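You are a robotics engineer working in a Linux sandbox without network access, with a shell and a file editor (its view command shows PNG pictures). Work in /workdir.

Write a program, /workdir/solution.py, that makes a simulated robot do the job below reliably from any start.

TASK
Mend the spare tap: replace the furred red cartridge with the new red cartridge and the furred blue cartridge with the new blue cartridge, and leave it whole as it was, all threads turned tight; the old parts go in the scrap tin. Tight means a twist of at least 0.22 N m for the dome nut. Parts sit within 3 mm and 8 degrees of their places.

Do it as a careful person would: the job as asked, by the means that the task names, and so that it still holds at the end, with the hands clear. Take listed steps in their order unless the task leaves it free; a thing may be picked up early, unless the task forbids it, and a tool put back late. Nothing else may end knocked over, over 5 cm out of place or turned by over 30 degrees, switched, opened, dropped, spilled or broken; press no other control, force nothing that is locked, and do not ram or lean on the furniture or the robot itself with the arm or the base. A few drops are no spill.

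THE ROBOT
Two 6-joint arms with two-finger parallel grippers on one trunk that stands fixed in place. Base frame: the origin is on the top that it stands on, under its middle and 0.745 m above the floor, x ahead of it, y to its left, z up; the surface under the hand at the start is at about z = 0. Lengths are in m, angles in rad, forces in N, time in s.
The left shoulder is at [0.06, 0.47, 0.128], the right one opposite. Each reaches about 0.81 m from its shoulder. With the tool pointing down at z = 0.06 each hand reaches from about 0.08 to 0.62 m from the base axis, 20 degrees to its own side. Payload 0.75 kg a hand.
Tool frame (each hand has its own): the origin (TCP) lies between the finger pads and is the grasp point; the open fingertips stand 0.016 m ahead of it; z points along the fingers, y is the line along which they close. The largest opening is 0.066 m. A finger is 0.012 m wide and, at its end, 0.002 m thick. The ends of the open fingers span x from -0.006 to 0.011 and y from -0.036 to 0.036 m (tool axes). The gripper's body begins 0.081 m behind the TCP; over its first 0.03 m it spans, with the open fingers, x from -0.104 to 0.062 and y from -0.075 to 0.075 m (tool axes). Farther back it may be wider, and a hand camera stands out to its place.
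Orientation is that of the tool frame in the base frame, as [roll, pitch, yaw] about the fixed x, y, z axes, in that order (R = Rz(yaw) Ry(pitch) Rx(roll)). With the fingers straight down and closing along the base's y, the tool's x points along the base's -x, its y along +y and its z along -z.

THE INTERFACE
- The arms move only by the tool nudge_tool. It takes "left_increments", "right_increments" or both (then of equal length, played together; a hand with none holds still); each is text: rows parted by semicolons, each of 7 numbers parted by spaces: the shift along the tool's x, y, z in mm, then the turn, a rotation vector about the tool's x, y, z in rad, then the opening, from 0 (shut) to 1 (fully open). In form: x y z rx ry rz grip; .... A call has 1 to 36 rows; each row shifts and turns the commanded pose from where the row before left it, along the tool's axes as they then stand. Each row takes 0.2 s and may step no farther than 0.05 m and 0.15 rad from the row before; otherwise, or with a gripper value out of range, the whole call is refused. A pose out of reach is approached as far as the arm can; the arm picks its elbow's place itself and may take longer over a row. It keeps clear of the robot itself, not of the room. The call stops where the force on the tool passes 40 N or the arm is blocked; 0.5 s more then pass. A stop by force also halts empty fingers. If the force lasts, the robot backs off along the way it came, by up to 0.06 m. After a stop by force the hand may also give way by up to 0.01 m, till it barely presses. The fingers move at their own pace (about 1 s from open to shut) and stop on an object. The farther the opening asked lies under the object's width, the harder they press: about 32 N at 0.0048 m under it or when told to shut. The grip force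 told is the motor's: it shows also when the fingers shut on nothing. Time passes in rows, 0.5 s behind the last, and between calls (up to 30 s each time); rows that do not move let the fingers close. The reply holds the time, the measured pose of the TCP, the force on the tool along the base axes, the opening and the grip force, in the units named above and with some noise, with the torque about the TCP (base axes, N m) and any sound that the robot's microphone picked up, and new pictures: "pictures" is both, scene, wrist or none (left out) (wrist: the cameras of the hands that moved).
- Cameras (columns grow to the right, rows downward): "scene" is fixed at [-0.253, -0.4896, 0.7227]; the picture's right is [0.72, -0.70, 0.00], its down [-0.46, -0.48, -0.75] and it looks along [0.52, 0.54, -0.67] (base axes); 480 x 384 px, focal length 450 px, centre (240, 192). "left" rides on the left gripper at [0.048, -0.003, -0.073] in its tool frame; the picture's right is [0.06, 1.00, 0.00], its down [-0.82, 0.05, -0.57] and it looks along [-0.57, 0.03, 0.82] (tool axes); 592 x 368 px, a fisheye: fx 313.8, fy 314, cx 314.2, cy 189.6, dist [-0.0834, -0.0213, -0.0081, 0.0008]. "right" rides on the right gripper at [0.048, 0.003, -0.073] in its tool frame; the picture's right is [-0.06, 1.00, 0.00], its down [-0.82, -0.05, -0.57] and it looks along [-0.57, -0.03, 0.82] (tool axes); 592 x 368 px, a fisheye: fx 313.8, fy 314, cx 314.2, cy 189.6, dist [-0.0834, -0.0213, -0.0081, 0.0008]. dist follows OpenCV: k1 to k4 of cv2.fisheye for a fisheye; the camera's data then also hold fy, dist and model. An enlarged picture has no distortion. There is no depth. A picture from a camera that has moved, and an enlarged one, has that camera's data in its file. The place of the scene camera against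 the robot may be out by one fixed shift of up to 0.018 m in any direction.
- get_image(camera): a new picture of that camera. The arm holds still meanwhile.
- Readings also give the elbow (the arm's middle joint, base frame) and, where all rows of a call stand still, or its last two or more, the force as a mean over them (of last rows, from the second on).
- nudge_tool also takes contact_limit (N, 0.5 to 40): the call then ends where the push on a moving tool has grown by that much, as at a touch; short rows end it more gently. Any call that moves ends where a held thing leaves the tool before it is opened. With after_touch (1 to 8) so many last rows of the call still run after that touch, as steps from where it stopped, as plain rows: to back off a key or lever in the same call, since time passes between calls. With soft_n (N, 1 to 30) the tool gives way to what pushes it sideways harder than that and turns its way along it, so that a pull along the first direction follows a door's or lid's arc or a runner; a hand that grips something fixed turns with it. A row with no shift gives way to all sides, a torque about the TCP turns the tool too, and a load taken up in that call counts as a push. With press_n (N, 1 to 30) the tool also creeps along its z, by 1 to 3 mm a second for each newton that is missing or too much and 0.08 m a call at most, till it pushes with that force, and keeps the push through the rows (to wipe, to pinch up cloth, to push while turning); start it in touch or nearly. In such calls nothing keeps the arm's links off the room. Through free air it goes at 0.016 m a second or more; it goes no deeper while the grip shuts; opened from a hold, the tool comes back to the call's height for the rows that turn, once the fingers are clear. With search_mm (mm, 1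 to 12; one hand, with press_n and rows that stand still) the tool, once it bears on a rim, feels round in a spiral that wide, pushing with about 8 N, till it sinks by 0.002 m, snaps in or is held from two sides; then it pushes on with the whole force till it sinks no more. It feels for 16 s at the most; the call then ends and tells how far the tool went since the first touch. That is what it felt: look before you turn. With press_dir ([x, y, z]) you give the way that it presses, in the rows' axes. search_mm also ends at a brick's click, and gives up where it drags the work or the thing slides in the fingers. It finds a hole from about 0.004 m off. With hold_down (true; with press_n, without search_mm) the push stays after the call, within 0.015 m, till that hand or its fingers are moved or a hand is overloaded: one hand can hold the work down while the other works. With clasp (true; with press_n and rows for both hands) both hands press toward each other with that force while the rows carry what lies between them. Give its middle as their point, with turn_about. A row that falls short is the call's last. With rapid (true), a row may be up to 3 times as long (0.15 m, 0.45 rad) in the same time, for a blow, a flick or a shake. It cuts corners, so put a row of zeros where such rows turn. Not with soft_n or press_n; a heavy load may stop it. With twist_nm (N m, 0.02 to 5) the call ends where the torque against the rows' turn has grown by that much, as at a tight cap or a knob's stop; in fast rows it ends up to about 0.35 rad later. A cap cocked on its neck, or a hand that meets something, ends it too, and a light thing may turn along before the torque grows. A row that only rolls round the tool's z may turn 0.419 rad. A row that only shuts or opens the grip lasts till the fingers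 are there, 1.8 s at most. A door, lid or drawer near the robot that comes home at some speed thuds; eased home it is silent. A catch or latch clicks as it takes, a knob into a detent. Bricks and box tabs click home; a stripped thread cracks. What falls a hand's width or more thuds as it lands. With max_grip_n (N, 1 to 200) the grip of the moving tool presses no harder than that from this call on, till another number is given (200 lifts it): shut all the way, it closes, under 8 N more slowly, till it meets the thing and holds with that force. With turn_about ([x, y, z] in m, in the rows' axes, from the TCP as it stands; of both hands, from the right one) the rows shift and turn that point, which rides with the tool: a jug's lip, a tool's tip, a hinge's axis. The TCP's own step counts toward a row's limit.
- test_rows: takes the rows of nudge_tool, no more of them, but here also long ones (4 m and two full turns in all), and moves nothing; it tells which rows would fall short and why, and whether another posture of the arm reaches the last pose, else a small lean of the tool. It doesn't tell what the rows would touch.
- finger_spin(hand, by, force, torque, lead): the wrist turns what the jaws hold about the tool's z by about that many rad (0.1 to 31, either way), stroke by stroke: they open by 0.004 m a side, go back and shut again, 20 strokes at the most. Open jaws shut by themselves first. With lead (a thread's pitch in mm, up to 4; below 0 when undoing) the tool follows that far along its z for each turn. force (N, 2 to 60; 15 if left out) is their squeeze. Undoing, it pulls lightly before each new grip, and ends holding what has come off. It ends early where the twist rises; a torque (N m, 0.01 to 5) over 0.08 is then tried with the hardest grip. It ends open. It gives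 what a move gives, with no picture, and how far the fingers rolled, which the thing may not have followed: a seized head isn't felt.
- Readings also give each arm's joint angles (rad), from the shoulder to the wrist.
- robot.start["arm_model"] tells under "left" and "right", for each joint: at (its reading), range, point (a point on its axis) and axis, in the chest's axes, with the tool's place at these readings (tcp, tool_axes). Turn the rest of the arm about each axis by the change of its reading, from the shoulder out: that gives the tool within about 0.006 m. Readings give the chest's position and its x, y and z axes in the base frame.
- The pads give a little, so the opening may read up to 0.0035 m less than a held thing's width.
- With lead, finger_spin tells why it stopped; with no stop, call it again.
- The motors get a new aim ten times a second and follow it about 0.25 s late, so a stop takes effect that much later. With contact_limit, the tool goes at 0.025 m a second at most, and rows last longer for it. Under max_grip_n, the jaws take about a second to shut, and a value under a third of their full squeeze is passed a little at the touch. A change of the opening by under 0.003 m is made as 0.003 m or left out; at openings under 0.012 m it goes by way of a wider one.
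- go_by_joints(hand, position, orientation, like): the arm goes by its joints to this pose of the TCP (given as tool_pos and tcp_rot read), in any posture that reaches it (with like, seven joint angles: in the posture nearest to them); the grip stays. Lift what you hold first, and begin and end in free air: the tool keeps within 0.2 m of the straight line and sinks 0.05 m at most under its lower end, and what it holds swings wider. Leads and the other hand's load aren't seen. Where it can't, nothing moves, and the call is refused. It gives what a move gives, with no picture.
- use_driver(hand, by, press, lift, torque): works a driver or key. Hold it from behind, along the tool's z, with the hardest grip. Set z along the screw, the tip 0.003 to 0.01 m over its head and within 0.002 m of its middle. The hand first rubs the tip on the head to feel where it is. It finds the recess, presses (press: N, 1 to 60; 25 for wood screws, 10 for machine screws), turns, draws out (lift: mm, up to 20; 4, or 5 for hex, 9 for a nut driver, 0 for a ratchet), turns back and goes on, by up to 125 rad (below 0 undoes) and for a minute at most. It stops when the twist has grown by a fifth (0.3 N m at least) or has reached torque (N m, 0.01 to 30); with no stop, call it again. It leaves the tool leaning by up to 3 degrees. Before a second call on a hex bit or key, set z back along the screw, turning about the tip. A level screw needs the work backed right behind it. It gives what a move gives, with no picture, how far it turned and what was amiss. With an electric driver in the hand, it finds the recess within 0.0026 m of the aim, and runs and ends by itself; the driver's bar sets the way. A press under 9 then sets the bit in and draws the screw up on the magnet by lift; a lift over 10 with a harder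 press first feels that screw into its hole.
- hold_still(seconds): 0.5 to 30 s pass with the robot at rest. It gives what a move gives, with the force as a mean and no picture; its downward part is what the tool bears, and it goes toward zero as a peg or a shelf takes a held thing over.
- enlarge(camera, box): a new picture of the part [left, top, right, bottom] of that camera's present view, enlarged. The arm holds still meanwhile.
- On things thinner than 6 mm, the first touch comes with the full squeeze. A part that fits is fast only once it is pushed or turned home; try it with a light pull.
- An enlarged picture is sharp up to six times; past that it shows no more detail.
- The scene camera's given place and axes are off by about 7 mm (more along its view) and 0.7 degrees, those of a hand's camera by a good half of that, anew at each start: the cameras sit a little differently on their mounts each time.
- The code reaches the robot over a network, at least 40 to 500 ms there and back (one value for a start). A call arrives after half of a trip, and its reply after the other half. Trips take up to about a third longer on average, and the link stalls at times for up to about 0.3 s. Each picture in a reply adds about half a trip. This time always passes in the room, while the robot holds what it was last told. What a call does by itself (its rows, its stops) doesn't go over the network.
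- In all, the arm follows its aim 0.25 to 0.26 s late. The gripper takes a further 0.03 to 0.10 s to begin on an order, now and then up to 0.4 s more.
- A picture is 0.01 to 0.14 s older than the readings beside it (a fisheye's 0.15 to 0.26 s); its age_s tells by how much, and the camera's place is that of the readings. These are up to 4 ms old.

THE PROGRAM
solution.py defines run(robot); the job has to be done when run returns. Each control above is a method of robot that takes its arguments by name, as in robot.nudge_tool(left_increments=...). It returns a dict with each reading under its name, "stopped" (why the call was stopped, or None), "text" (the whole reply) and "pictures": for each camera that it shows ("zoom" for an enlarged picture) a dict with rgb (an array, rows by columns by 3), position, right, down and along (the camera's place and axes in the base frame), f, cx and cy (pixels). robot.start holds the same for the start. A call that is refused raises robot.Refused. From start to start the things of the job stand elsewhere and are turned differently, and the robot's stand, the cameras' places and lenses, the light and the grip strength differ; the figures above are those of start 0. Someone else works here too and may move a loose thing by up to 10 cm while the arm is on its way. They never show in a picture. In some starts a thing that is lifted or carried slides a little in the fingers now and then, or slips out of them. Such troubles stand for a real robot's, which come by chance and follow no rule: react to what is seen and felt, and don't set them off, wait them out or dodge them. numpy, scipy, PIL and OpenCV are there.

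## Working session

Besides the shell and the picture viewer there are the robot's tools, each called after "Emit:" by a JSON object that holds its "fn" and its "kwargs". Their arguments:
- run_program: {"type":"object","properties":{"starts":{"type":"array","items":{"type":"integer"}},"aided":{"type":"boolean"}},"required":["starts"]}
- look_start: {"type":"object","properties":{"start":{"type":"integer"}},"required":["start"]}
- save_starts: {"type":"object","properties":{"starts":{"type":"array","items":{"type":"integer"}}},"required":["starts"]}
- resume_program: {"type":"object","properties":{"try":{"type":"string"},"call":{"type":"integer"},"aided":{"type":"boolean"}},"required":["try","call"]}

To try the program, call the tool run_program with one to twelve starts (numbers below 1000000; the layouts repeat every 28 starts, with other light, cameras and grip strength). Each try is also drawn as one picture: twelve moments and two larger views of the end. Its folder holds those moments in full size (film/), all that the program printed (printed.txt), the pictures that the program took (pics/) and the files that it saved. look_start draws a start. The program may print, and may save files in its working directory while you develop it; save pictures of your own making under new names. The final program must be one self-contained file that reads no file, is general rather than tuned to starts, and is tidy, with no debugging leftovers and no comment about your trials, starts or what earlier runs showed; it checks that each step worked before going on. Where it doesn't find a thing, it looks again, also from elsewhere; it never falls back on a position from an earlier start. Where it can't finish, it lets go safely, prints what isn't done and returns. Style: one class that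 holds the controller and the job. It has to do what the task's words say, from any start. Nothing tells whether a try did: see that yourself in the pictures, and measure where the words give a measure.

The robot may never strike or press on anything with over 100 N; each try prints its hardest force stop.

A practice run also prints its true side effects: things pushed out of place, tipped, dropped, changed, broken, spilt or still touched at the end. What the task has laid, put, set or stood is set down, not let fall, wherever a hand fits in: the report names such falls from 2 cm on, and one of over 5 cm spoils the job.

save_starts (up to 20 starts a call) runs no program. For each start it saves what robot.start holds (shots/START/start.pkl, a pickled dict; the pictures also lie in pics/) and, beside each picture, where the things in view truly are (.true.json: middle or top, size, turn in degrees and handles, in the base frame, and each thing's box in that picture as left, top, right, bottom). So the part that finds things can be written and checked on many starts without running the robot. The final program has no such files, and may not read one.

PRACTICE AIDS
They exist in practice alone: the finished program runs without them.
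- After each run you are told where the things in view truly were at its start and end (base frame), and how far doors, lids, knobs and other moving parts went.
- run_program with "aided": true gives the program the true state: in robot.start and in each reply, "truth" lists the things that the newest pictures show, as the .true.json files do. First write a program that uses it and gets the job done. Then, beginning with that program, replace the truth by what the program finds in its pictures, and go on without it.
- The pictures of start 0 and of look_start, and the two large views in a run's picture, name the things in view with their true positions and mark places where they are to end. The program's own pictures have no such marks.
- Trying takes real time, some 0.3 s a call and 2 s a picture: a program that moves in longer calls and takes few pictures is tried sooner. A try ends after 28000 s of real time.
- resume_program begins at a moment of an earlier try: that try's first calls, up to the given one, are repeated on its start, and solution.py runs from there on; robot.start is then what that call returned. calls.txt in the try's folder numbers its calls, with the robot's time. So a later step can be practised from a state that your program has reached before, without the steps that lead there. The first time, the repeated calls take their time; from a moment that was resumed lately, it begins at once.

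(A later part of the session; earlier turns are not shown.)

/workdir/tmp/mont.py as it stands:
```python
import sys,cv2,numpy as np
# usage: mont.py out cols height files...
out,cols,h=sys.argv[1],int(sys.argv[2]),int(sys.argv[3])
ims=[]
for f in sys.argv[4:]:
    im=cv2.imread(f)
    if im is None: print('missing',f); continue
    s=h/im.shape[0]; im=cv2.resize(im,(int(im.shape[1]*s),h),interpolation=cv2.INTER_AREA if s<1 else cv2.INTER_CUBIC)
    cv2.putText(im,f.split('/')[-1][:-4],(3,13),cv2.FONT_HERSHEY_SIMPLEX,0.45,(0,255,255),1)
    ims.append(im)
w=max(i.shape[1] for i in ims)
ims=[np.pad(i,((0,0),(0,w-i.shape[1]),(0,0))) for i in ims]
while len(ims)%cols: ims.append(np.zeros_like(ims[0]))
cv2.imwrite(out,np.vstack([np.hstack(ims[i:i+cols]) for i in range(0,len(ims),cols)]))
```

```bash
cd /workdir/runs/009_start8; grep -v '\[ 0. 90. 86' log.txt | cut -c1-125 | sed 's/\[0.047, 0.047.*//'; python3 /workdir/tmp/mont.py /workdir/tmp/m.png 3 440 s0.png s2.png s6.png p0.png n0.png n1.png
```

```text
over         t=154 p=[  50.6 -239.3   46. ] e=[ 0.3 -0.5 90.3] F=[2.5 2.6 4.7] Mz=0.02 gap=53.4 gf=32.9 
     T cold tap head [  51. -241.   42.] yaw -90.0 tilt 1 [0.025, 0.059] [0.057, 0.057, 0.032]
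set          t=156 p=[  51.7 -238.6   27.3] e=[-0.4 -0.3 89.8] F=[ 3.3  0.9 12.5] Mz=0.05 gap=53.2 gf=32.7 
     T cold tap head [  52. -240.   25.] yaw -90.0 tilt 0 [0.009, 0.041] [0.057, 0.057, 0.032]
     T cold tap head [  52. -240.   25.] yaw -90.0 tilt 0 [0.009, 0.041] [0.057, 0.057, 0.032]
at nut       t=174 p=[  0.5 -89.7  86.4] e=[  0.3   0.2 -59.7] F=[-1.6  0.  -7.2] Mz=-0.07 gap=66.0 gf=0.0 
grip         t=175 p=[ -0.  -90.5  86.5] e=[  0.1   0.2 -59.8] F=[-1.2 -0.9 -2. ] Mz=-0.04 gap=46.1 gf=32.9 
turn         t=179 p=[  0.2 -90.2  87. ] e=[ 0.3 -0.2 19.7] F=[-7.  -6.5 -7. ] Mz=-0.06 gap=46.1 gf=32.8 
turn         t=182 p=[ -0.2 -90.   87. ] e=[-0.1 -0.3 99.5] F=[-3.8 -2.   0.2] Mz=-0.06 gap=46.1 gf=33.7 
turn         t=185 p=[ -0.4 -90.3  87.3] e=[ -0.1   0.1 179.4] F=[-2.5 -2.3  0.4] Mz=-0.1 gap=46.1 gf=33.0 
     T dome nut [  0. -90.  87.] yaw 149.0 tilt 0 [0.07, 0.105] 
     T dome nut [  0. -90.  87.] yaw 150.0 tilt 0 [0.07, 0.105] 
back         t=199 p=[  0.4 -90.6  87.9] e=[  0.1   0.6 -60.3] F=[-10.8  -9.7  -2.1] Mz=0.0 gap=60.0 gf=0.1 
grip         t=201 p=[  0.2 -90.8  88. ] e=[ -0.1   0.5 -60.5] F=[-11.1 -10.5   1.4] Mz=0.01 gap=46.1 gf=33.0 
turn         t=204 p=[  0.6 -89.9  88.2] e=[ 0.4  0.1 19.1] F=[-10.9  -7.6   1.4] Mz=-0.05 gap=46.1 gf=32.9 
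turn         t=206 p=[  0.1 -89.5  88.3] e=[ 0.3 -0.5 99.1] F=[-6.4 -4.9  6.7] Mz=-0.03 gap=46.1 gf=33.4 
turn         t=210 p=[ -0.1 -90.   88.5] e=[ -0.2  -0.6 179.2] F=[-8.9 -8.6  3.9] Mz=-0.09 gap=46.1 gf=33.3 
     T dome nut [  0. -90.  88.] yaw 29.0 tilt 0 [0.071, 0.106] 
     T dome nut [  0. -90.  88.] yaw 29.0 tilt 0 [0.071, 0.106] 
back         t=223 p=[  0.1 -90.3  89.1] e=[  0.1  -0.4 -60. ] F=[12.5 13.   0. ] Mz=0.03 gap=60.0 gf=0.0 
grip         t=225 p=[  0.5 -90.3  89.1] e=[  0.2  -0.3 -60. ] F=[10.4 13.2  0.3] Mz=-0.02 gap=46.1 gf=32.6 
turn         t=228 p=[  0.6 -89.9  89.4] e=[ 0.  -0.4 19.3] F=[ 4.8  5.5 -0.4] Mz=-0.04 gap=46.1 gf=33.3 
turn         t=231 p=[ -0.  -89.6  89.3] e=[-0.3 -0.1 99.3] F=[6.3 6.4 0.8] Mz=-0.09 gap=46.1 gf=33.2 
turn         t=234 p=[ -0.2 -89.9  89.6] e=[ -0.1   0.1 179.7] F=[ 6.4  5.7 -0.1] Mz=-0.11 gap=46.1 gf=33.3 
     T dome nut [  0. -90.  89.] yaw -91.0 tilt 0 [0.072, 0.107] 
     T dome nut [  0. -90.  89.] yaw -91.0 tilt 0 [0.072, 0.107] 
back         t=245 p=[ -0.3 -90.6  90. ] e=[ -0.3   0.2 -60.5] F=[11.8 11.9  0. ] Mz=0.05 gap=60.0 gf=0.1 
grip         t=246 p=[  0.3 -89.8  90.1] e=[ -0.1   0.2 -60.9] F=[ 7.1  7.2 -0.6] Mz=0.0 gap=46.1 gf=32.0 
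turn         t=249 p=[  0.2 -90.1  90.3] e=[ 0.1  0.  18.7] F=[4.9 6.7 0.2] Mz=-0.12 gap=46.1 gf=32.8 
turn         t=252 p=[  0.2 -90.3  90.6] e=[ 0.1 -0.1 98.7] F=[ 5.8  4.6 -0.4] Mz=-0.09 gap=46.1 gf=33.0 
turn         t=255 p=[  0.2 -90.4  90.8] e=[ -0.1  -0.  178.8] F=[6.9 8.1 0.2] Mz=-0.04 gap=46.1 gf=32.7 
     T dome nut [  0. -90.  90.] yaw 149.0 tilt 0 [0.073, 0.108] 
     T dome nut [  0. -90.  90.] yaw 149.0 tilt 0 [0.073, 0.108] 
back         t=266 p=[  0.3 -90.1  91.2] e=[  0.    0.4 -60.2] F=[ 0.   0.3 -6.5] Mz=0.01 gap=60.0 gf=0.1 
grip         t=268 p=[ -0.2 -90.2  91.3] e=[ -0.    0.3 -60.2] F=[-1.2 -1.9 -1.5] Mz=-0.02 gap=46.1 gf=32.3 
turn         t=271 p=[ -0.2 -90.3  91.7] e=[ 0.3  0.1 19.5] F=[2.8 3.6 0. ] Mz=-0.1 gap=46.1 gf=32.7 
turn         t=274 p=[  0.4 -90.3  92.4] e=[ 0.1 -0.2 99.7] F=[3.1 2.4 0.5] Mz=-0.01 gap=46.1 gf=33.1 
turn         t=277 p=[  0.5 -90.   92.5] e=[ -0.3  -0.  179.8] F=[ 6.1  5.3 -1. ] Mz=0.07 gap=46.1 gf=32.9 
     T dome nut [  0. -90.  91.] yaw 29.0 tilt 1 [0.073, 0.109] 
     T dome nut [  0. -90.  91.] yaw 29.0 tilt 0 [0.073, 0.108] 
back         t=286 p=[  0.1 -90.   92.1] e=[  0.1  -0.  -60. ] F=[-1.9 -2.1 -8. ] Mz=-0.07 gap=60.0 gf=0.1 
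grip         t=288 p=[  0.1 -90.   92.1] e=[  0.1  -0.  -60. ] F=[0.7 0.2 0.3] Mz=0.0 gap=46.1 gf=32.0 
turn         t=291 p=[ -0.2 -90.   93.8] e=[-0.2 -0.  19.4] F=[-1.6 -2.6 -1.4] Mz=0.0 gap=46.1 gf=32.8 
turn         t=294 p=[  0.2 -89.7  94.1] e=[-0.1 -0.  99.8] F=[1.1 1.  0.1] Mz=-0.04 gap=46.1 gf=32.6 
turn         t=297 p=[  0.  -89.8  94.1] e=[  0.    0.  179.7] F=[-1.  -1.6  0.7] Mz=-0.07 gap=46.1 gf=33.0 
     T dome nut [  0. -90.  93.] yaw -91.0 tilt 0 [0.075, 0.11] 
     T dome nut [  0. -90.  91.] yaw -91.0 tilt 0 [0.073, 0.108] 
back         t=312 p=[  0.1 -90.   94.7] e=[ -0.5  -0.1 -59.8] F=[ 8.4  9.3 -2.3] Mz=0.03 gap=60.0 gf=0.0 
```

View /workdir/tmp/m.png

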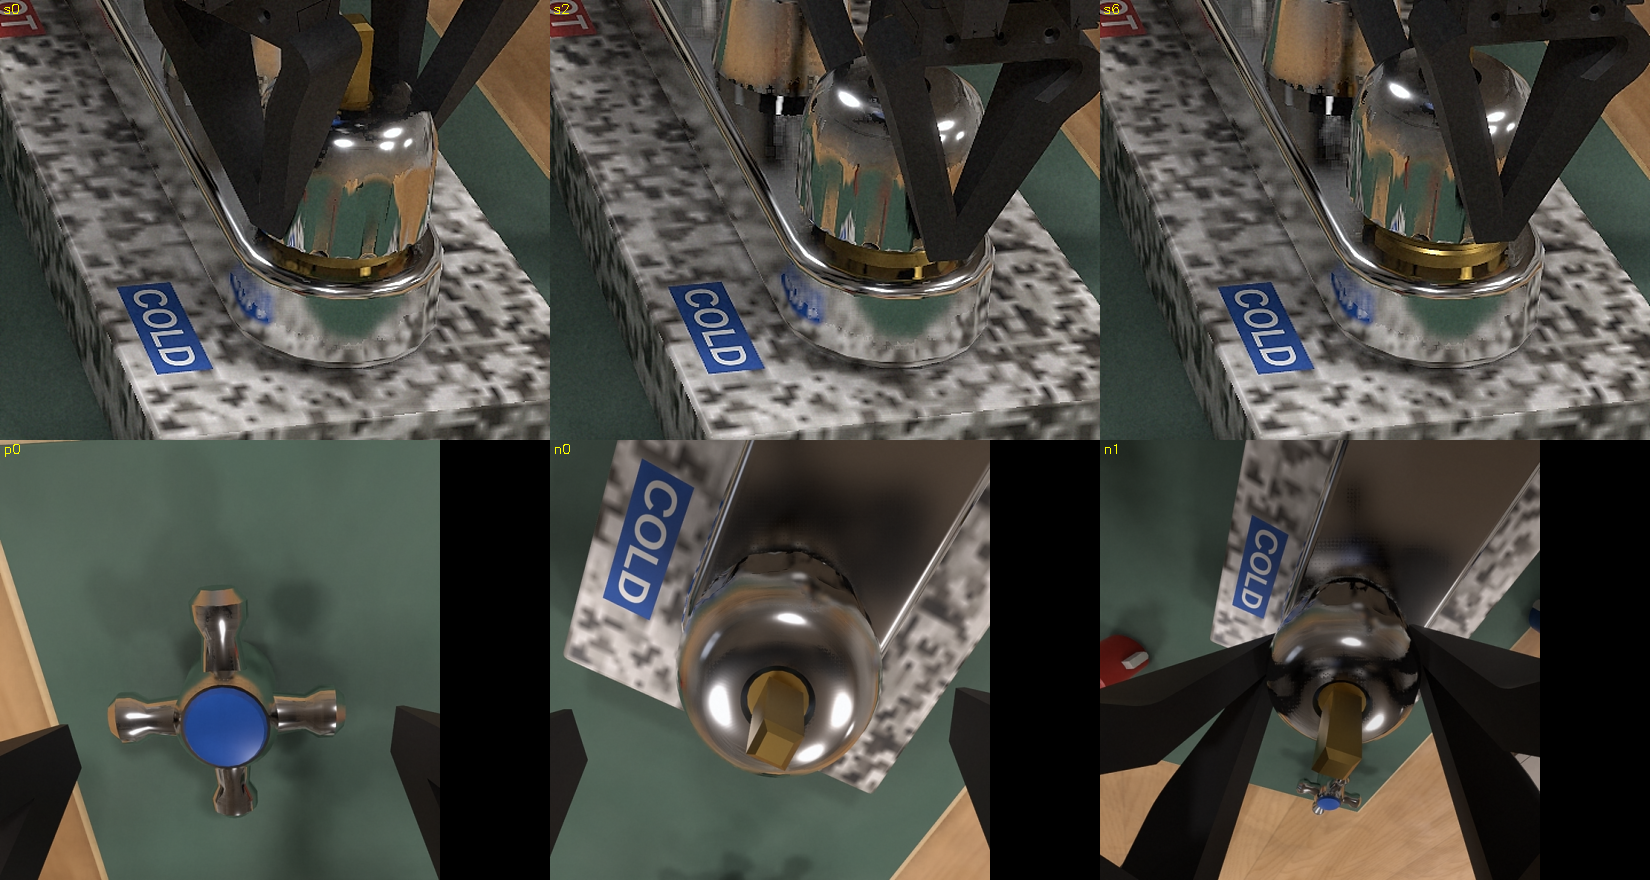

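```bash
cd /workdir; cat mk.sh; cat src/00_head.py; cat src/10_motion.py
```

```text
#!/bin/bash
# build solution.py from the parts plus dev files
cd /workdir; cat src/[0-8]*.py "$@" > solution.py; python3 -m py_compile solution.py
"""Mend the spare tap: swap both furred cartridges for new ones and put the tap together again.

All places are in the tap's frame: its origin lies on the table midway between the two valves,
x points away from the spout's mouth, y towards the hot valve and z up.
"""
from types import SimpleNamespace

import cv2
import numpy as np
from scipy.ndimage import gaussian_filter1d, map_coordinates
from scipy.optimize import least_squares
from scipy.spatial.transform import Rotation

# The robot.
JOINTS = [0, 1, 3, 4, 5, 6]
FULL_GAP = 0.066
# How far each of an arm's errors (see make_arm) may be expected to lie from its first guess.
ERROR_SPREAD = np.array([0.01] * 3 + [0.04] * 3 + [0.005] * 3 + [0.008] * 3 + [0.02, 0.02, 0.004, 0.05])
# Corners of a finger's outline in the tool frame, y counted outwards from its pad.
FINGER = np.array([[0.0135, 0.0148, -0.0100], [0.00965, 0.0, 0.0155],
                   [-0.0005, -0.0002, 0.0155], [-0.0179, 0.0047, -0.0300]])

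# The tap, the slab under it and the green of the board under that.
BOARD_Z, SLAB_Z = 0.009, 0.0365
SLAB = (-0.060, 0.060, -0.135, 0.135)
BOARD = (-0.1662, 0.1058, -0.296, 0.296)
VALVE_Y = 0.09
CAP_Z, CAP_RADIUS = 0.139, 0.0099
TRAVEL_Z = 0.23
UP = np.array([0.0, 0.0, 1.0])


class Trouble(Exception):
    """A step has failed in a way that the job cannot get past."""


def turn(vector):
    return Rotation.from_rotvec(vector).as_matrix()


def turn_of(matrix):
    return Rotation.from_matrix(matrix).as_rotvec()


def unit(vector):
    vector = np.asarray(vector, float)
    return vector / (np.linalg.norm(vector, axis=-1, keepdims=True) + 1e-12)


def wrap(angle, period=360.0):
    return (angle + period / 2) % period - period / 2


def heading(vector):
    return np.degrees(np.arctan2(vector[1], vector[0]))


def upright(yaw):
    return turn(np.radians(yaw) * UP)


def downward(yaw, lean=0.0):
    """The tool pointing down, its camera looking along `yaw`; `lean` swings the tips that way."""
    return upright(yaw) @ turn([0, np.radians(180 - lean), 0])


def project(lens, points):
    """Pixels of points given in a camera's own axes."""
    x, y, z = np.moveaxis(points, -1, 0)
    if "dist" in lens:
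        off_axis = np.hypot(x, y) + 1e-12
        angle = np.arctan2(off_axis, z)
        scale = angle * np.polyval([*lens["dist"][::-1], 1], np.minimum(angle, 1.3) ** 2) / off_axis
    else:
        scale = 1 / np.maximum(z, 1e-4)
    return np.stack([lens["f"] * scale * x + lens["cx"],
                     lens.get("fy", lens["f"]) * scale * y + lens["cy"]], -1)


def sight_lines(lens, pixels):
    """Directions of pixels in a camera's own axes."""
    pixels = np.asarray(pixels, float)
    x = (pixels[..., 0] - lens["cx"]) / lens["f"]
    y = (pixels[..., 1] - lens["cy"]) / lens.get("fy", lens["f"])
    if "dist" not in lens:
        return unit(np.stack([x, y, np.ones_like(x)], -1))
    radius = np.hypot(x, y) + 1e-12
    table = np.linspace(0, 1.3, 400)
    angle = np.interp(radius, table * np.polyval([*lens["dist"][::-1], 1], table ** 2), table)
    return np.stack([np.sin(angle) * x / radius, np.sin(angle) * y / radius, np.cos(angle)], -1)


def sample(image, pixels, order=1):
    return map_coordinates(image, [pixels[..., 1], pixels[..., 0]], order=order, cval=0)


def find_edges(image, usable, pixels, normals, reach):
    """Where `image` rises most steeply along each normal: the places and the steepness."""
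    steps = np.arange(-reach - 4, reach + 4.01, 0.5)
    line = pixels[:, None] + steps[None, :, None] * normals[:, None]
    along = (normals[:, ::-1] * [1.5, -1.5])[:, None]
    profile = sum(sample(image, line + k * along) for k in (-1, 0, 1)) / 3
    slope = 2 * gaussian_filter1d(profile, 2.4, axis=1, order=1)
    slope[sample(usable, line, 0) == 0] = 0
    slope[:, :8] = slope[:, -8:] = 0
    rows, best = np.arange(len(pixels)), np.clip(slope.argmax(1), 1, len(steps) - 2)
    before, peak, after = slope[rows, best - 1], slope[rows, best], slope[rows, best + 1]
    offset = steps[best] + 0.25 * np.clip((before - after) / (before - 2 * peak + after - 1e-9), -2, 2)
    return pixels + offset[:, None] * normals, np.where((before > 0) & (after > 0), peak, 0)


def edge_normals(to_pixels, points, tangents, outwards):
    """Pixels of points on an edge, and the edge's normals there that point to the `outwards` side."""
    pixels = to_pixels(points)
    normals = unit(to_pixels(points + 1e-4 * tangents) - pixels)[:, ::-1] * [-1, 1]
    side = ((to_pixels(points + 1e-4 * outwards) - pixels) * normals).sum(1)
    return pixels, normals * np.sign(side)[:, None]


class TapMender:
    """Controls both arms, finds the things with the hand cameras and does the job."""

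    def __init__(self, robot):
        self.robot = robot
        self.left, self.right = self.arms = [self.make_arm("left", 1), self.make_arm("right", -1)]
        self.read(robot.start)

    # ------------------------------------------------------------------ kinematics

    def make_arm(self, name, side):
        start = self.robot.start
        model, picture = start["arm_model"][name], start["pictures"][name]
        chest, axes = np.array(start["chest position"]), np.array(start["chest axes"])
        tool = Rotation.from_euler("xyz", start[name + "_tcp_rot"]).as_matrix()
        return SimpleNamespace(
            name=name, side=side, colour="red" if side > 0 else "blue", grip=1.0,
            at=np.array(model["at"])[JOINTS], limits=np.array(model["range"])[JOINTS],
            points=np.array(model["point"])[JOINTS] @ axes + chest,
            axes=unit(np.array(model["axis"])[JOINTS] @ axes),
            tcp=np.array(model["tcp"]) @ axes + chest,
            tool=turn(turn_of((np.array(model["tool_axes"]) @ axes).T)),
            camera_place=tool.T @ (picture["position"] - np.array(start[name + "_tool_pos"])),
            camera_axes=tool.T @ self.picture_axes(picture), lens=picture,
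            # Joint offsets (6), shift and turn of the camera (3 + 3), the tap's origin and yaw (3 + 1).
            errors=np.zeros(16), expected=np.zeros(16), outlines=[],
            # Half of each joint's dead band, and where the command stands within it.
            play=np.radians([0.22, 0.8, 0.33, 0.22, 0.35, 0.35]), slack=np.zeros(6))

    @staticmethod
    def picture_axes(picture):
        return turn(turn_of(np.c_[picture["right"], picture["down"], picture["along"]]))

    @staticmethod
    def forward(arm, joints):
        """The tool's place, axes and Jacobian in the base frame."""
        rotation, shift, axes, points = np.eye(3), np.zeros(3), [], []
        for axis, point, step in zip(arm.axes, arm.points, turn(arm.axes * (joints - arm.at)[:, None])):
            axes.append(rotation @ axis)
            points.append(rotation @ point + shift)
            shift = shift + rotation @ (point - step @ point)
            rotation = rotation @ step
        place = rotation @ arm.tcp + shift
        return place, rotation @ arm.tool, np.c_[np.cross(axes, place - np.array(points)), axes].T

    def inverse(self, arm, place, axes, joints):
        """The joints next to the given ones that reach a pose in the base frame, or None."""
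        for _ in range(40):
            now, now_axes, jacobian = self.forward(arm, joints)
            error = np.r_[place - now, turn_of(axes @ now_axes.T)]
            if np.abs(error).max() < 1e-5:
                return joints
            step = np.linalg.solve(jacobian.T @ jacobian + 1e-6 * np.eye(6), jacobian.T @ error)
            joints = joints + step / max(1, np.abs(step).max() / 0.4)
        return None

    def pose(self, arm, joints=None, errors=None):
        """The tool's true place and axes in the tap's frame."""
        errors = arm.errors if errors is None else errors
        place, axes, _ = self.forward(arm, (arm.joints if joints is None else joints) + errors[:6])
        back = turn(-errors[15] * UP)
        return back @ (place - errors[12:15]), back @ axes

    def solve(self, arm, place, axes, near=None):
        """The joint readings at which the tool has a pose in the tap's frame, or None."""
        out = turn(arm.errors[15] * UP)
        joints = self.inverse(arm, out @ place + arm.errors[12:15], out @ axes,
                              (arm.joints if near is None else near) + arm.errors[:6])
        if joints is None:
            return None
        joints = joints - arm.errors[:6]
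        joints[5] = wrap(joints[5], 2 * np.pi)
        margin = np.array([0.1, 0.1, 0.25, 0.1, 0.1, 0.15])
        inside = (joints > arm.limits[:, 0] + margin) & (joints < arm.limits[:, 1] - margin)
        return joints if inside.all() else None

    def mount(self, arm, errors=None):
        """The camera's true place and axes in the tool frame."""
        errors = arm.errors if errors is None else errors
        return arm.camera_place + errors[6:9], turn(errors[9:12]) @ arm.camera_axes

    # ------------------------------------------------------------------ motion

    def read(self, reply):
        self.reply = reply
        for arm in self.arms:
            name = arm.name
            if name + "_tool_pos" not in reply:
                continue
            coarse = np.array(reply[name + "_joint angles"])[JOINTS]
            axes = Rotation.from_euler("xyz", reply[name + "_tcp_rot"]).as_matrix()
            fine = self.inverse(arm, np.array(reply[name + "_tool_pos"]), axes, coarse)
            arm.joints = coarse if fine is None or np.abs(fine - coarse).max() > 0.02 else fine
            arm.gap, arm.squeeze = reply[name + "_finger_gap"], reply[name + "_grasp_force"]
            arm.force, arm.moment = np.array(reply[name + "_force"]), np.array(reply[name + "_moment"])
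        return reply

    def send(self, arm, rows, **options):
        """Plays rows of shift (m) and turn; returns why the arm was stopped, or None."""
        for first in range(0, len(rows), 36):
            text = ";".join(" ".join(f"{v:.5f}" for v in (*np.multiply(row[:3], 1000), *row[3:], arm.grip))
                            for row in rows[first:first + 36])
            reply = self.read(self.robot.nudge_tool(**{arm.name + "_increments": text}, **options))
            if reply["stopped"]:
                arm.slack = np.zeros(6)
                return reply["stopped"]
        return None

    def follow(self, arm, path, rest=0, dead=0.0, **options):
        """Leads the joints along a path, taking up each one's dead band wherever it reverses."""
        before, slack = arm.joints, arm.slack.copy()
        commands, last = [before + slack], before
        for joints in path:
            moving = np.abs(joints - last) > np.maximum(dead, 1e-4)
            slack = np.where(moving, np.sign(joints - last) * arm.play, slack)
            last = np.where(moving, joints, last)
            commands.append(last + slack)
        rows = []
        for start, end in zip(commands, commands[1:]):
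            place, axes, _ = self.forward(arm, start)
            next_place, next_axes, _ = self.forward(arm, end)
            shift, spin = axes.T @ (next_place - place), turn_of(axes.T @ next_axes)
            parts = int(max(np.linalg.norm(shift) / 0.048, np.linalg.norm(spin) / 0.148)) + 1
            rows += [np.r_[turn(spin * i / parts).T @ shift, spin] / parts for i in range(parts)]
        stopped = self.send(arm, rows + [np.zeros(6)] * rest, **options)
        if not stopped:
            lag = np.clip(commands[-1] - arm.joints, -arm.play, arm.play)
            far = np.abs(arm.joints - before) > 3 * arm.play
            arm.slack = np.where(far, slack, lag)
        return stopped

    def line(self, arm, place, axes, step, start=None):
        """Joint readings along the straight line to a pose; the wrist rolls the way it has room."""
        start = arm.joints if start is None else start
        goal = self.solve(arm, place, axes, start)
        if goal is None:
            return None
        first, first_axes = self.pose(arm, start)
        spin = turn_of(first_axes.T @ self.pose(arm, np.r_[goal[:5], start[5]])[1])
        roll = goal[5] - start[5]
        count = int(max(np.linalg.norm(place - first) / step,
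                        (np.linalg.norm(spin) + abs(roll)) / 0.135)) + 1
        path, joints = [], start
        for i in range(1, count + 1):
            joints = self.solve(arm, first + (place - first) * i / count,
                                first_axes @ turn(spin * i / count), joints)
            if joints is None:
                joints = start + (goal - start) * i / count
            path.append(np.r_[joints[:5], start[5] + roll * i / count])
        return path

    def move(self, arm, *poses, step=0.03, rest=0, may_stop=False, **options):
        """Moves in straight lines through poses, each a place and axes."""
        path = []
        for place, axes in poses:
            part = self.line(arm, np.asarray(place, float), axes, step, path[-1] if path else None)
            if part is None:
                raise Trouble(f"the {arm.name} arm cannot reach {np.round(place, 3)}")
            path += part
        stopped = self.follow(arm, path, rest, **options)
        if stopped and not may_stop:
            raise Trouble(f"the {arm.name} arm was stopped: {stopped}")
        return stopped

    def settle(self, arm, place, axes, within=0.0006, point=(0, 0, 0), tries=10):
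        """Corrects the pose until a point of the tool is within reach of its aim; returns the miss."""
        aim = place + axes @ point
        for attempt in range(tries + 1):
            now, now_axes = self.pose(arm)
            error, twist = aim - now - now_axes @ point, turn_of(axes @ now_axes.T)
            miss = np.linalg.norm(error * [1, 1, 0.4])
            level = np.linalg.norm(twist) < np.radians(0.8)
            if (level and miss < within * (1 + attempt / tries)) or attempt == tries:
                return miss
            goal = self.solve(arm, place, axes)
            if goal is None:
                raise Trouble(f"the {arm.name} arm cannot reach {np.round(place, 3)}")
            if level:
                # The wrist sticks and slips, so the three big joints take up what it leaves.
                goal = arm.joints.copy()
                reached = lambda q: (lambda p, r: p + r @ point)(*self.pose(arm, q))
                slopes = np.array([reached(goal + 1e-4 * e) - reached(goal) for e in np.eye(6)[:3]]).T / 1e-4
                goal[:3] += np.linalg.solve(slopes, error)
            self.follow(arm, [arm.joints + (goal - arm.joints) * k for k in (0.5, 0.85, 1.0)], rest=1,
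                        dead=np.radians(0.006))

    def measure_play(self, arm):
        """Swings every joint to and fro to learn its dead band."""
        middle, swing = arm.joints, np.radians([1.5, 2.5, 1.5, 1.5, 1.5, 1.5]) * [1, 1, 1, 1, 1, -1]
        guess, ends = arm.play.copy(), []
        for way in (1, -1, 1, -1, 1):
            start, command = arm.joints, arm.joints + arm.slack
            goal = middle + way * swing
            self.follow(arm, [start + (goal - start) * k for k in (0.3, 0.6, 0.8, 0.92, 1.0)], rest=1)
            ends.append(way * (goal + way * guess - command - (arm.joints - start)) / 2)
        arm.play = np.clip(np.mean(ends[1:], 0), 0.3 * guess, 3 * guess)
        arm.slack = np.sign(swing) * arm.play

    def jaws(self, arm, gap, force=200):
        """Opens the fingers to a gap, or shuts them (gap 0) with a force."""
        arm.grip = min(gap / FULL_GAP, 1.0)
        self.send(arm, [np.zeros(6)], max_grip_n=force)

    def rest(self, seconds=0.5):
        self.read(self.robot.hold_still(seconds=seconds))
```

```bash
cd /workdir; cat src/20_calib.py; cat src/25_survey.py
```

```text
    # ------------------------------------------------------------------ pictures

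    def look(self, arm, around=None, radius=0.05, fresh=True):
        """A picture from a hand at rest, enlarged around a place if one is given."""
        if fresh:
            self.rest()
        if around is None:
            picture = self.robot.get_image(camera=arm.name)["pictures"][arm.name]
        else:
            whole = self.view(arm, arm.lens)
            middle = whole.pixels(np.asarray(around))
            half = arm.lens["f"] * radius / np.linalg.norm(around - whole.place)
            size = np.array(arm.lens["rgb"].shape[1::-1])
            half = np.clip(half, 30, size[1] / 2 - 1)
            middle = np.clip(middle, half, size - half)
            box = [int(v) for v in (*(middle - half), *(middle + half))]
            picture = self.robot.enlarge(camera=arm.name, box=box)["pictures"]["zoom"]
        return self.view(arm, picture)

    def view(self, arm, picture, joints=None, errors=None):
        """A hand camera's picture with the camera's true pose in the tap's frame."""
        joints = arm.joints if joints is None else joints
        tool, tool_axes = self.pose(arm, joints, errors)
        place, axes = self.mount(arm, errors)
        place, axes = tool + tool_axes @ place, tool_axes @ axes
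        return SimpleNamespace(arm=arm, picture=picture, joints=joints, gap=arm.gap, place=place, axes=axes,
                               tool=tool, tool_axes=tool_axes,
                               pixels=lambda points: project(picture, (points - place) @ axes))

    @staticmethod
    def unhidden(picture):
        """Mask of the pixels that show neither the black robot nor the rim of the lens."""
        value = cv2.GaussianBlur(picture["rgb"].max(2), (0, 0), 1)
        dark = (value < 0.27 * np.percentile(value, 85)).astype(np.uint8)
        mask = 1 - cv2.dilate(cv2.morphologyEx(dark, cv2.MORPH_OPEN, np.ones((7, 7))), np.ones((9, 9)))
        mask[:4] = mask[-4:] = mask[:, :4] = mask[:, -4:] = 0
        if "dist" in picture:
            rows, columns = np.indices(mask.shape)
            mask[np.hypot(columns - picture["cx"], rows - picture["cy"]) > 0.89 * picture["f"]] = 0
        return mask

    @staticmethod
    def greenness(picture):
        red, green, blue = np.moveaxis(cv2.GaussianBlur(picture["rgb"].astype(np.float32), (0, 0), 0.8), -1, 0)
        return green - 0.92 * red - 1.5 * np.maximum(blue - 1.2 * green, 0)

    @staticmethod
    def tint(picture, colour):
        """How red or how blue each pixel is."""
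        red, green, blue = np.moveaxis(cv2.GaussianBlur(picture["rgb"].astype(np.float32), (0, 0), 0.8), -1, 0)
        return red - 1.5 * green if colour == "red" else blue - 0.7 * red - 0.4 * green

    # ------------------------------------------------------------------ calibration

    def find_board(self, shots):
        """Origin, yaw and score of the tap's frame from (picture, place, axes) in the base frame."""
        cell = 0.005
        x, y = np.meshgrid(np.arange(-0.25, 0.95, cell), np.arange(-0.7, 0.7, cell), indexing="ij")
        floor = np.stack([x, y, np.full_like(x, 0.02)], -1)
        votes = np.zeros(x.shape, np.float32)
        for picture, place, axes in shots:
            red, green, blue = np.moveaxis(cv2.GaussianBlur(picture["rgb"], (0, 0), 1).astype(np.float32), -1, 0)
            vote = np.clip(10 * (green / (red + 1) - 1.05), -1, 1) * self.unhidden(picture)
            points = (floor - place) @ axes
            votes += sample(vote, project(picture, points)) * (points[..., 2] > 0.02)
        votes = np.clip(votes, -1, 1)
        u, v = np.meshgrid(*[np.arange(-76, 77) * cell] * 2, indexing="ij")
        best = (-np.inf, None, None)
        for yaw in np.arange(-44.5, 45, 1.5):
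            a, b, _ = np.moveaxis(np.stack([u, v, 0 * u], -1) @ upright(yaw), -1, 0)
            inside = lambda box, grow=0.0: ((a > box[0] - grow) & (a < box[1] + grow)
                                            & (b > box[2] - grow) & (b < box[3] + grow))
            pattern = (2.0 * (inside(BOARD) & ~inside(SLAB)) - inside(BOARD, 0.04)).astype(np.float32)
            scores = cv2.matchTemplate(votes, pattern, cv2.TM_CCORR) / np.abs(pattern).sum()
            i, j = np.unravel_index(scores.argmax(), scores.shape)
            if scores[i, j] > best[0]:
                best = (scores[i, j], np.array([x[i + 76, j + 76], y[i + 76, j + 76], 0]), yaw)
        return best

    @staticmethod
    def fixture_edges(eye):
        """Points on the outlines of slab and board, their tangents, and the ways to the green."""
        points, tangents, greens = [], [], []
        for box, inwards in ((SLAB, False), (BOARD, True)):
            for k, bound in enumerate(box):
                across, along = np.eye(3)[k // 2], np.eye(3)[1 - k // 2]
                out = across * (1 if k % 2 else -1)
                height = BOARD_Z if inwards or (eye - bound * across) @ out > 0 else SLAB_Z
                spots = np.linspace(*box[2 - k // 2 * 2:4 - k // 2 * 2], 62 // (1 + k // 2))[1:-1]
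                points.append(bound * across + spots[:, None] * along + height * UP)
                tangents += [along] * len(spots)
                greens += [-out if inwards else out] * len(spots)
        return np.vstack(points), np.array(tangents), np.array(greens)

    @staticmethod
    def finger_edges(gap):
        """Points on the outlines of both fingers, their tangents, and the ways to the background."""
        points, tangents, outwards = [], [], []
        corners = FINGER + [0, gap / 2, 0]
        for side in (1, -1):
            for k, (first, last, count, out) in enumerate(((0.2, 0.92, 14, [1, 0, 1]), (0.2, 0.8, 8, [0, -1, 0]),
                                                           (0.08, 0.9, 22, [0, -1, 0]))):
                a, b = corners[k:k + 2] * [1, side, 1]
                points.append(a + np.linspace(first, last, count)[:, None] * (b - a))
                tangents += [unit(b - a)] * count
                outwards += [np.multiply(out, [1, side, 1]) if k else np.array([-1.0, 0, 1])] * count
        return np.vstack(points), np.array(tangents), np.array(outwards, float)

    @staticmethod
    def circle_edges(centre, radius, count=24):
        """Points on a level circle, their tangents, and the ways to its middle."""
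        angles = np.linspace(0, 2 * np.pi, count, endpoint=False)
        out = np.c_[np.cos(angles), np.sin(angles), 0 * angles]
        return centre + radius * out, np.cross(UP, out), -out

    def note_fingers(self, view):
        """Adds the fingers' outlines in a view to what the arm's errors are fitted to."""
        def to_pixels(errors):
            place, axes = self.mount(view.arm, errors)
            return lambda points: project(view.picture, (points - place) @ axes)

        image = cv2.GaussianBlur(view.picture["rgb"].mean(2).astype(np.float32), (0, 0), 0.8)
        view.arm.outlines.append(SimpleNamespace(
            kind="fingers", to_pixels=to_pixels, edges=lambda: self.finger_edges(view.gap), image=image,
            usable=np.ones(image.shape, np.uint8), settled=False))

    def note_tap(self, view, cap=None):
        """Adds the outlines of slab and board in a view, and that of a tap head's coloured cap."""
        def now(errors=None):
            return self.view(view.arm, view.picture, view.joints, errors)

        common = dict(to_pixels=lambda errors: now(errors).pixels, usable=self.unhidden(view.picture),
                      settled=False)
        view.arm.outlines.append(SimpleNamespace(
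            kind="tap", edges=lambda: self.fixture_edges(now().place), image=self.greenness(view.picture), **common))
        if cap:
            centre = np.array([0, VALVE_Y if cap == "red" else -VALVE_Y, CAP_Z])
            view.arm.outlines.append(SimpleNamespace(
                kind="cap", edges=lambda: self.circle_edges(centre, CAP_RADIUS),
                image=self.tint(view.picture, cap), **common))

    def fit_errors(self, arm, reaches):
        """Fits the arm's errors to its outlines; new ones are sought within each reach in turn."""
        def misses(errors, outline):
            return ((outline.to_pixels(errors)(outline.points) - outline.seen) * outline.normals).sum(1)

        for reach in reaches:
            for outline in arm.outlines:
                edges = outline.edges()
                pixels, normals = edge_normals(outline.to_pixels(arm.errors), *edges)
                seen, steepness = find_edges(outline.image, outline.usable, pixels, normals,
                                             min(reach, 5) if outline.settled else reach)
                good = steepness > 1.5
                outline.points, outline.seen, outline.normals = edges[0][good], seen[good], normals[good]
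            scale = max(reach / 5, 0.5)
            for _ in range(4):
                stacked = lambda errors: np.concatenate([misses(errors, o) for o in arm.outlines])
                miss = stacked(arm.errors)
                slopes = np.array([stacked(arm.errors + e) - miss for e in np.diag(ERROR_SPREAD) * 1e-4]).T * 1e4
                weights = 1 / (scale ** 2 + miss ** 2) / 4
                arm.errors = arm.errors - ERROR_SPREAD * np.linalg.solve(
                    (slopes.T * weights) @ slopes + np.eye(16),
                    (slopes.T * weights) @ miss + (arm.errors - arm.expected) / ERROR_SPREAD)
        for outline in arm.outlines:
            miss = np.abs(misses(arm.errors, outline))
            outline.agreeing, outline.share = np.sum(miss < 1.5), np.sum(miss < 1.5) / max(len(miss), 1)
            outline.settled = outline.share > 0.7

    def valve(self, arm, height=0.0):
        return np.array([0, VALVE_Y * arm.side, height])

    def home(self, arm):
        """Lifts the hand and takes it aside, out of the other hand's way."""
        place, axes = self.pose(arm)
        poses = [(np.r_[place[:2], TRAVEL_Z], axes)] if place[2] < TRAVEL_Z - 0.02 else []
        self.move(arm, *poses, ([-0.03, 0.34 * arm.side, 0.24], downward(0)), step=0.045)

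    def blobs(self, view, colour, least=25):
        """Middle, area and mask of each patch of that colour."""
        rgb = cv2.GaussianBlur(view.picture["rgb"], (0, 0), 1)
        mask = (self.tint(view.picture, colour) > 0.17 * rgb.max(2) + 4).astype(np.uint8)
        count, labels, stats, middles = cv2.connectedComponentsWithStats(mask)
        return [(middles[i], stats[i, 4], labels == i) for i in range(1, count) if stats[i, 4] >= least]

    @staticmethod
    def on_level(view, pixels, height):
        """Where the sight lines of pixels meet a level plane."""
        lines = sight_lines(view.picture, pixels) @ view.axes.T
        return view.place + lines * ((height - view.place[2]) / np.minimum(lines[..., 2:], -1e-3))

    def find_tap(self):
        """Finds the board with the tap roughly, from the pictures at hand or from further ones."""
        pictures = list(self.robot.start["pictures"].values())
        for spot in (None, (0.22, 0.2), (0.16, 0.3), (0.3, 0.15)):
            if spot:
                for arm in self.arms:
                    self.move(arm, ([spot[0], spot[1] * arm.side, 0.32], downward(-60 * arm.side)))
                    pictures.append(self.look(arm).picture)
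                pictures.append(self.robot.get_image(camera="scene")["pictures"]["scene"])
            score, origin, yaw = self.find_board([(p, p["position"], self.picture_axes(p)) for p in pictures])
            if score > (0.2 if spot else 0.33):
                for arm in self.arms:
                    arm.expected[12:] = arm.errors[12:] = [*origin, np.radians(yaw)]
                return
        raise Trouble("the tap was not found")

    def calibrate(self, arm):
        """Learns the arm's errors from its fingers' outlines and from views of its own valve."""
        side, colour = arm.side, arm.colour
        self.move(arm, ([-0.05, 0.3 * side, 0.2], downward(0, -22)))
        for gap in (0.02, FULL_GAP):
            self.jaws(arm, gap)
            tool, axes = self.pose(arm)
            self.note_fingers(self.look(arm, tool, 0.041))
        self.fit_errors(arm, [50, 25, 10, 4])

        self.move(arm, ([0, 0.16 * side, 0.24], downward(-90 * side)))
        view = self.look(arm)
        cap = self.valve(arm, CAP_Z)
        size = np.pi * (CAP_RADIUS * arm.lens["f"] / np.linalg.norm(cap - view.place)) ** 2
        spots = [self.on_level(view, middle, CAP_Z) - cap for middle, area, _ in self.blobs(view, colour)
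                 if 0.55 * size < area < 1.3 * size]
        shift = min(spots, key=np.linalg.norm, default=UP)
        if np.linalg.norm(shift) < 0.05:
            arm.errors[12:15] += turn(arm.errors[15] * UP) @ shift
        self.note_tap(view, colour)
        self.fit_errors(arm, [24, 20, 14, 8, 4])
        for y, height, yaw in ((0.09, 0.26, 0), (0.09, 0.175, 0), (0.09, 0.175, 80), (0.09, 0.175, -90),
                               (0.09, 0.175, -170), (0.2, 0.125, -100)):
            self.move(arm, ([0, y * side, height], downward(yaw * side)))
            self.note_tap(self.look(arm), colour)
            self.fit_errors(arm, [14, 8, 4])
            if yaw == -90:
                self.measure_play(arm)
        self.fit_errors(arm, [4, 3])
```

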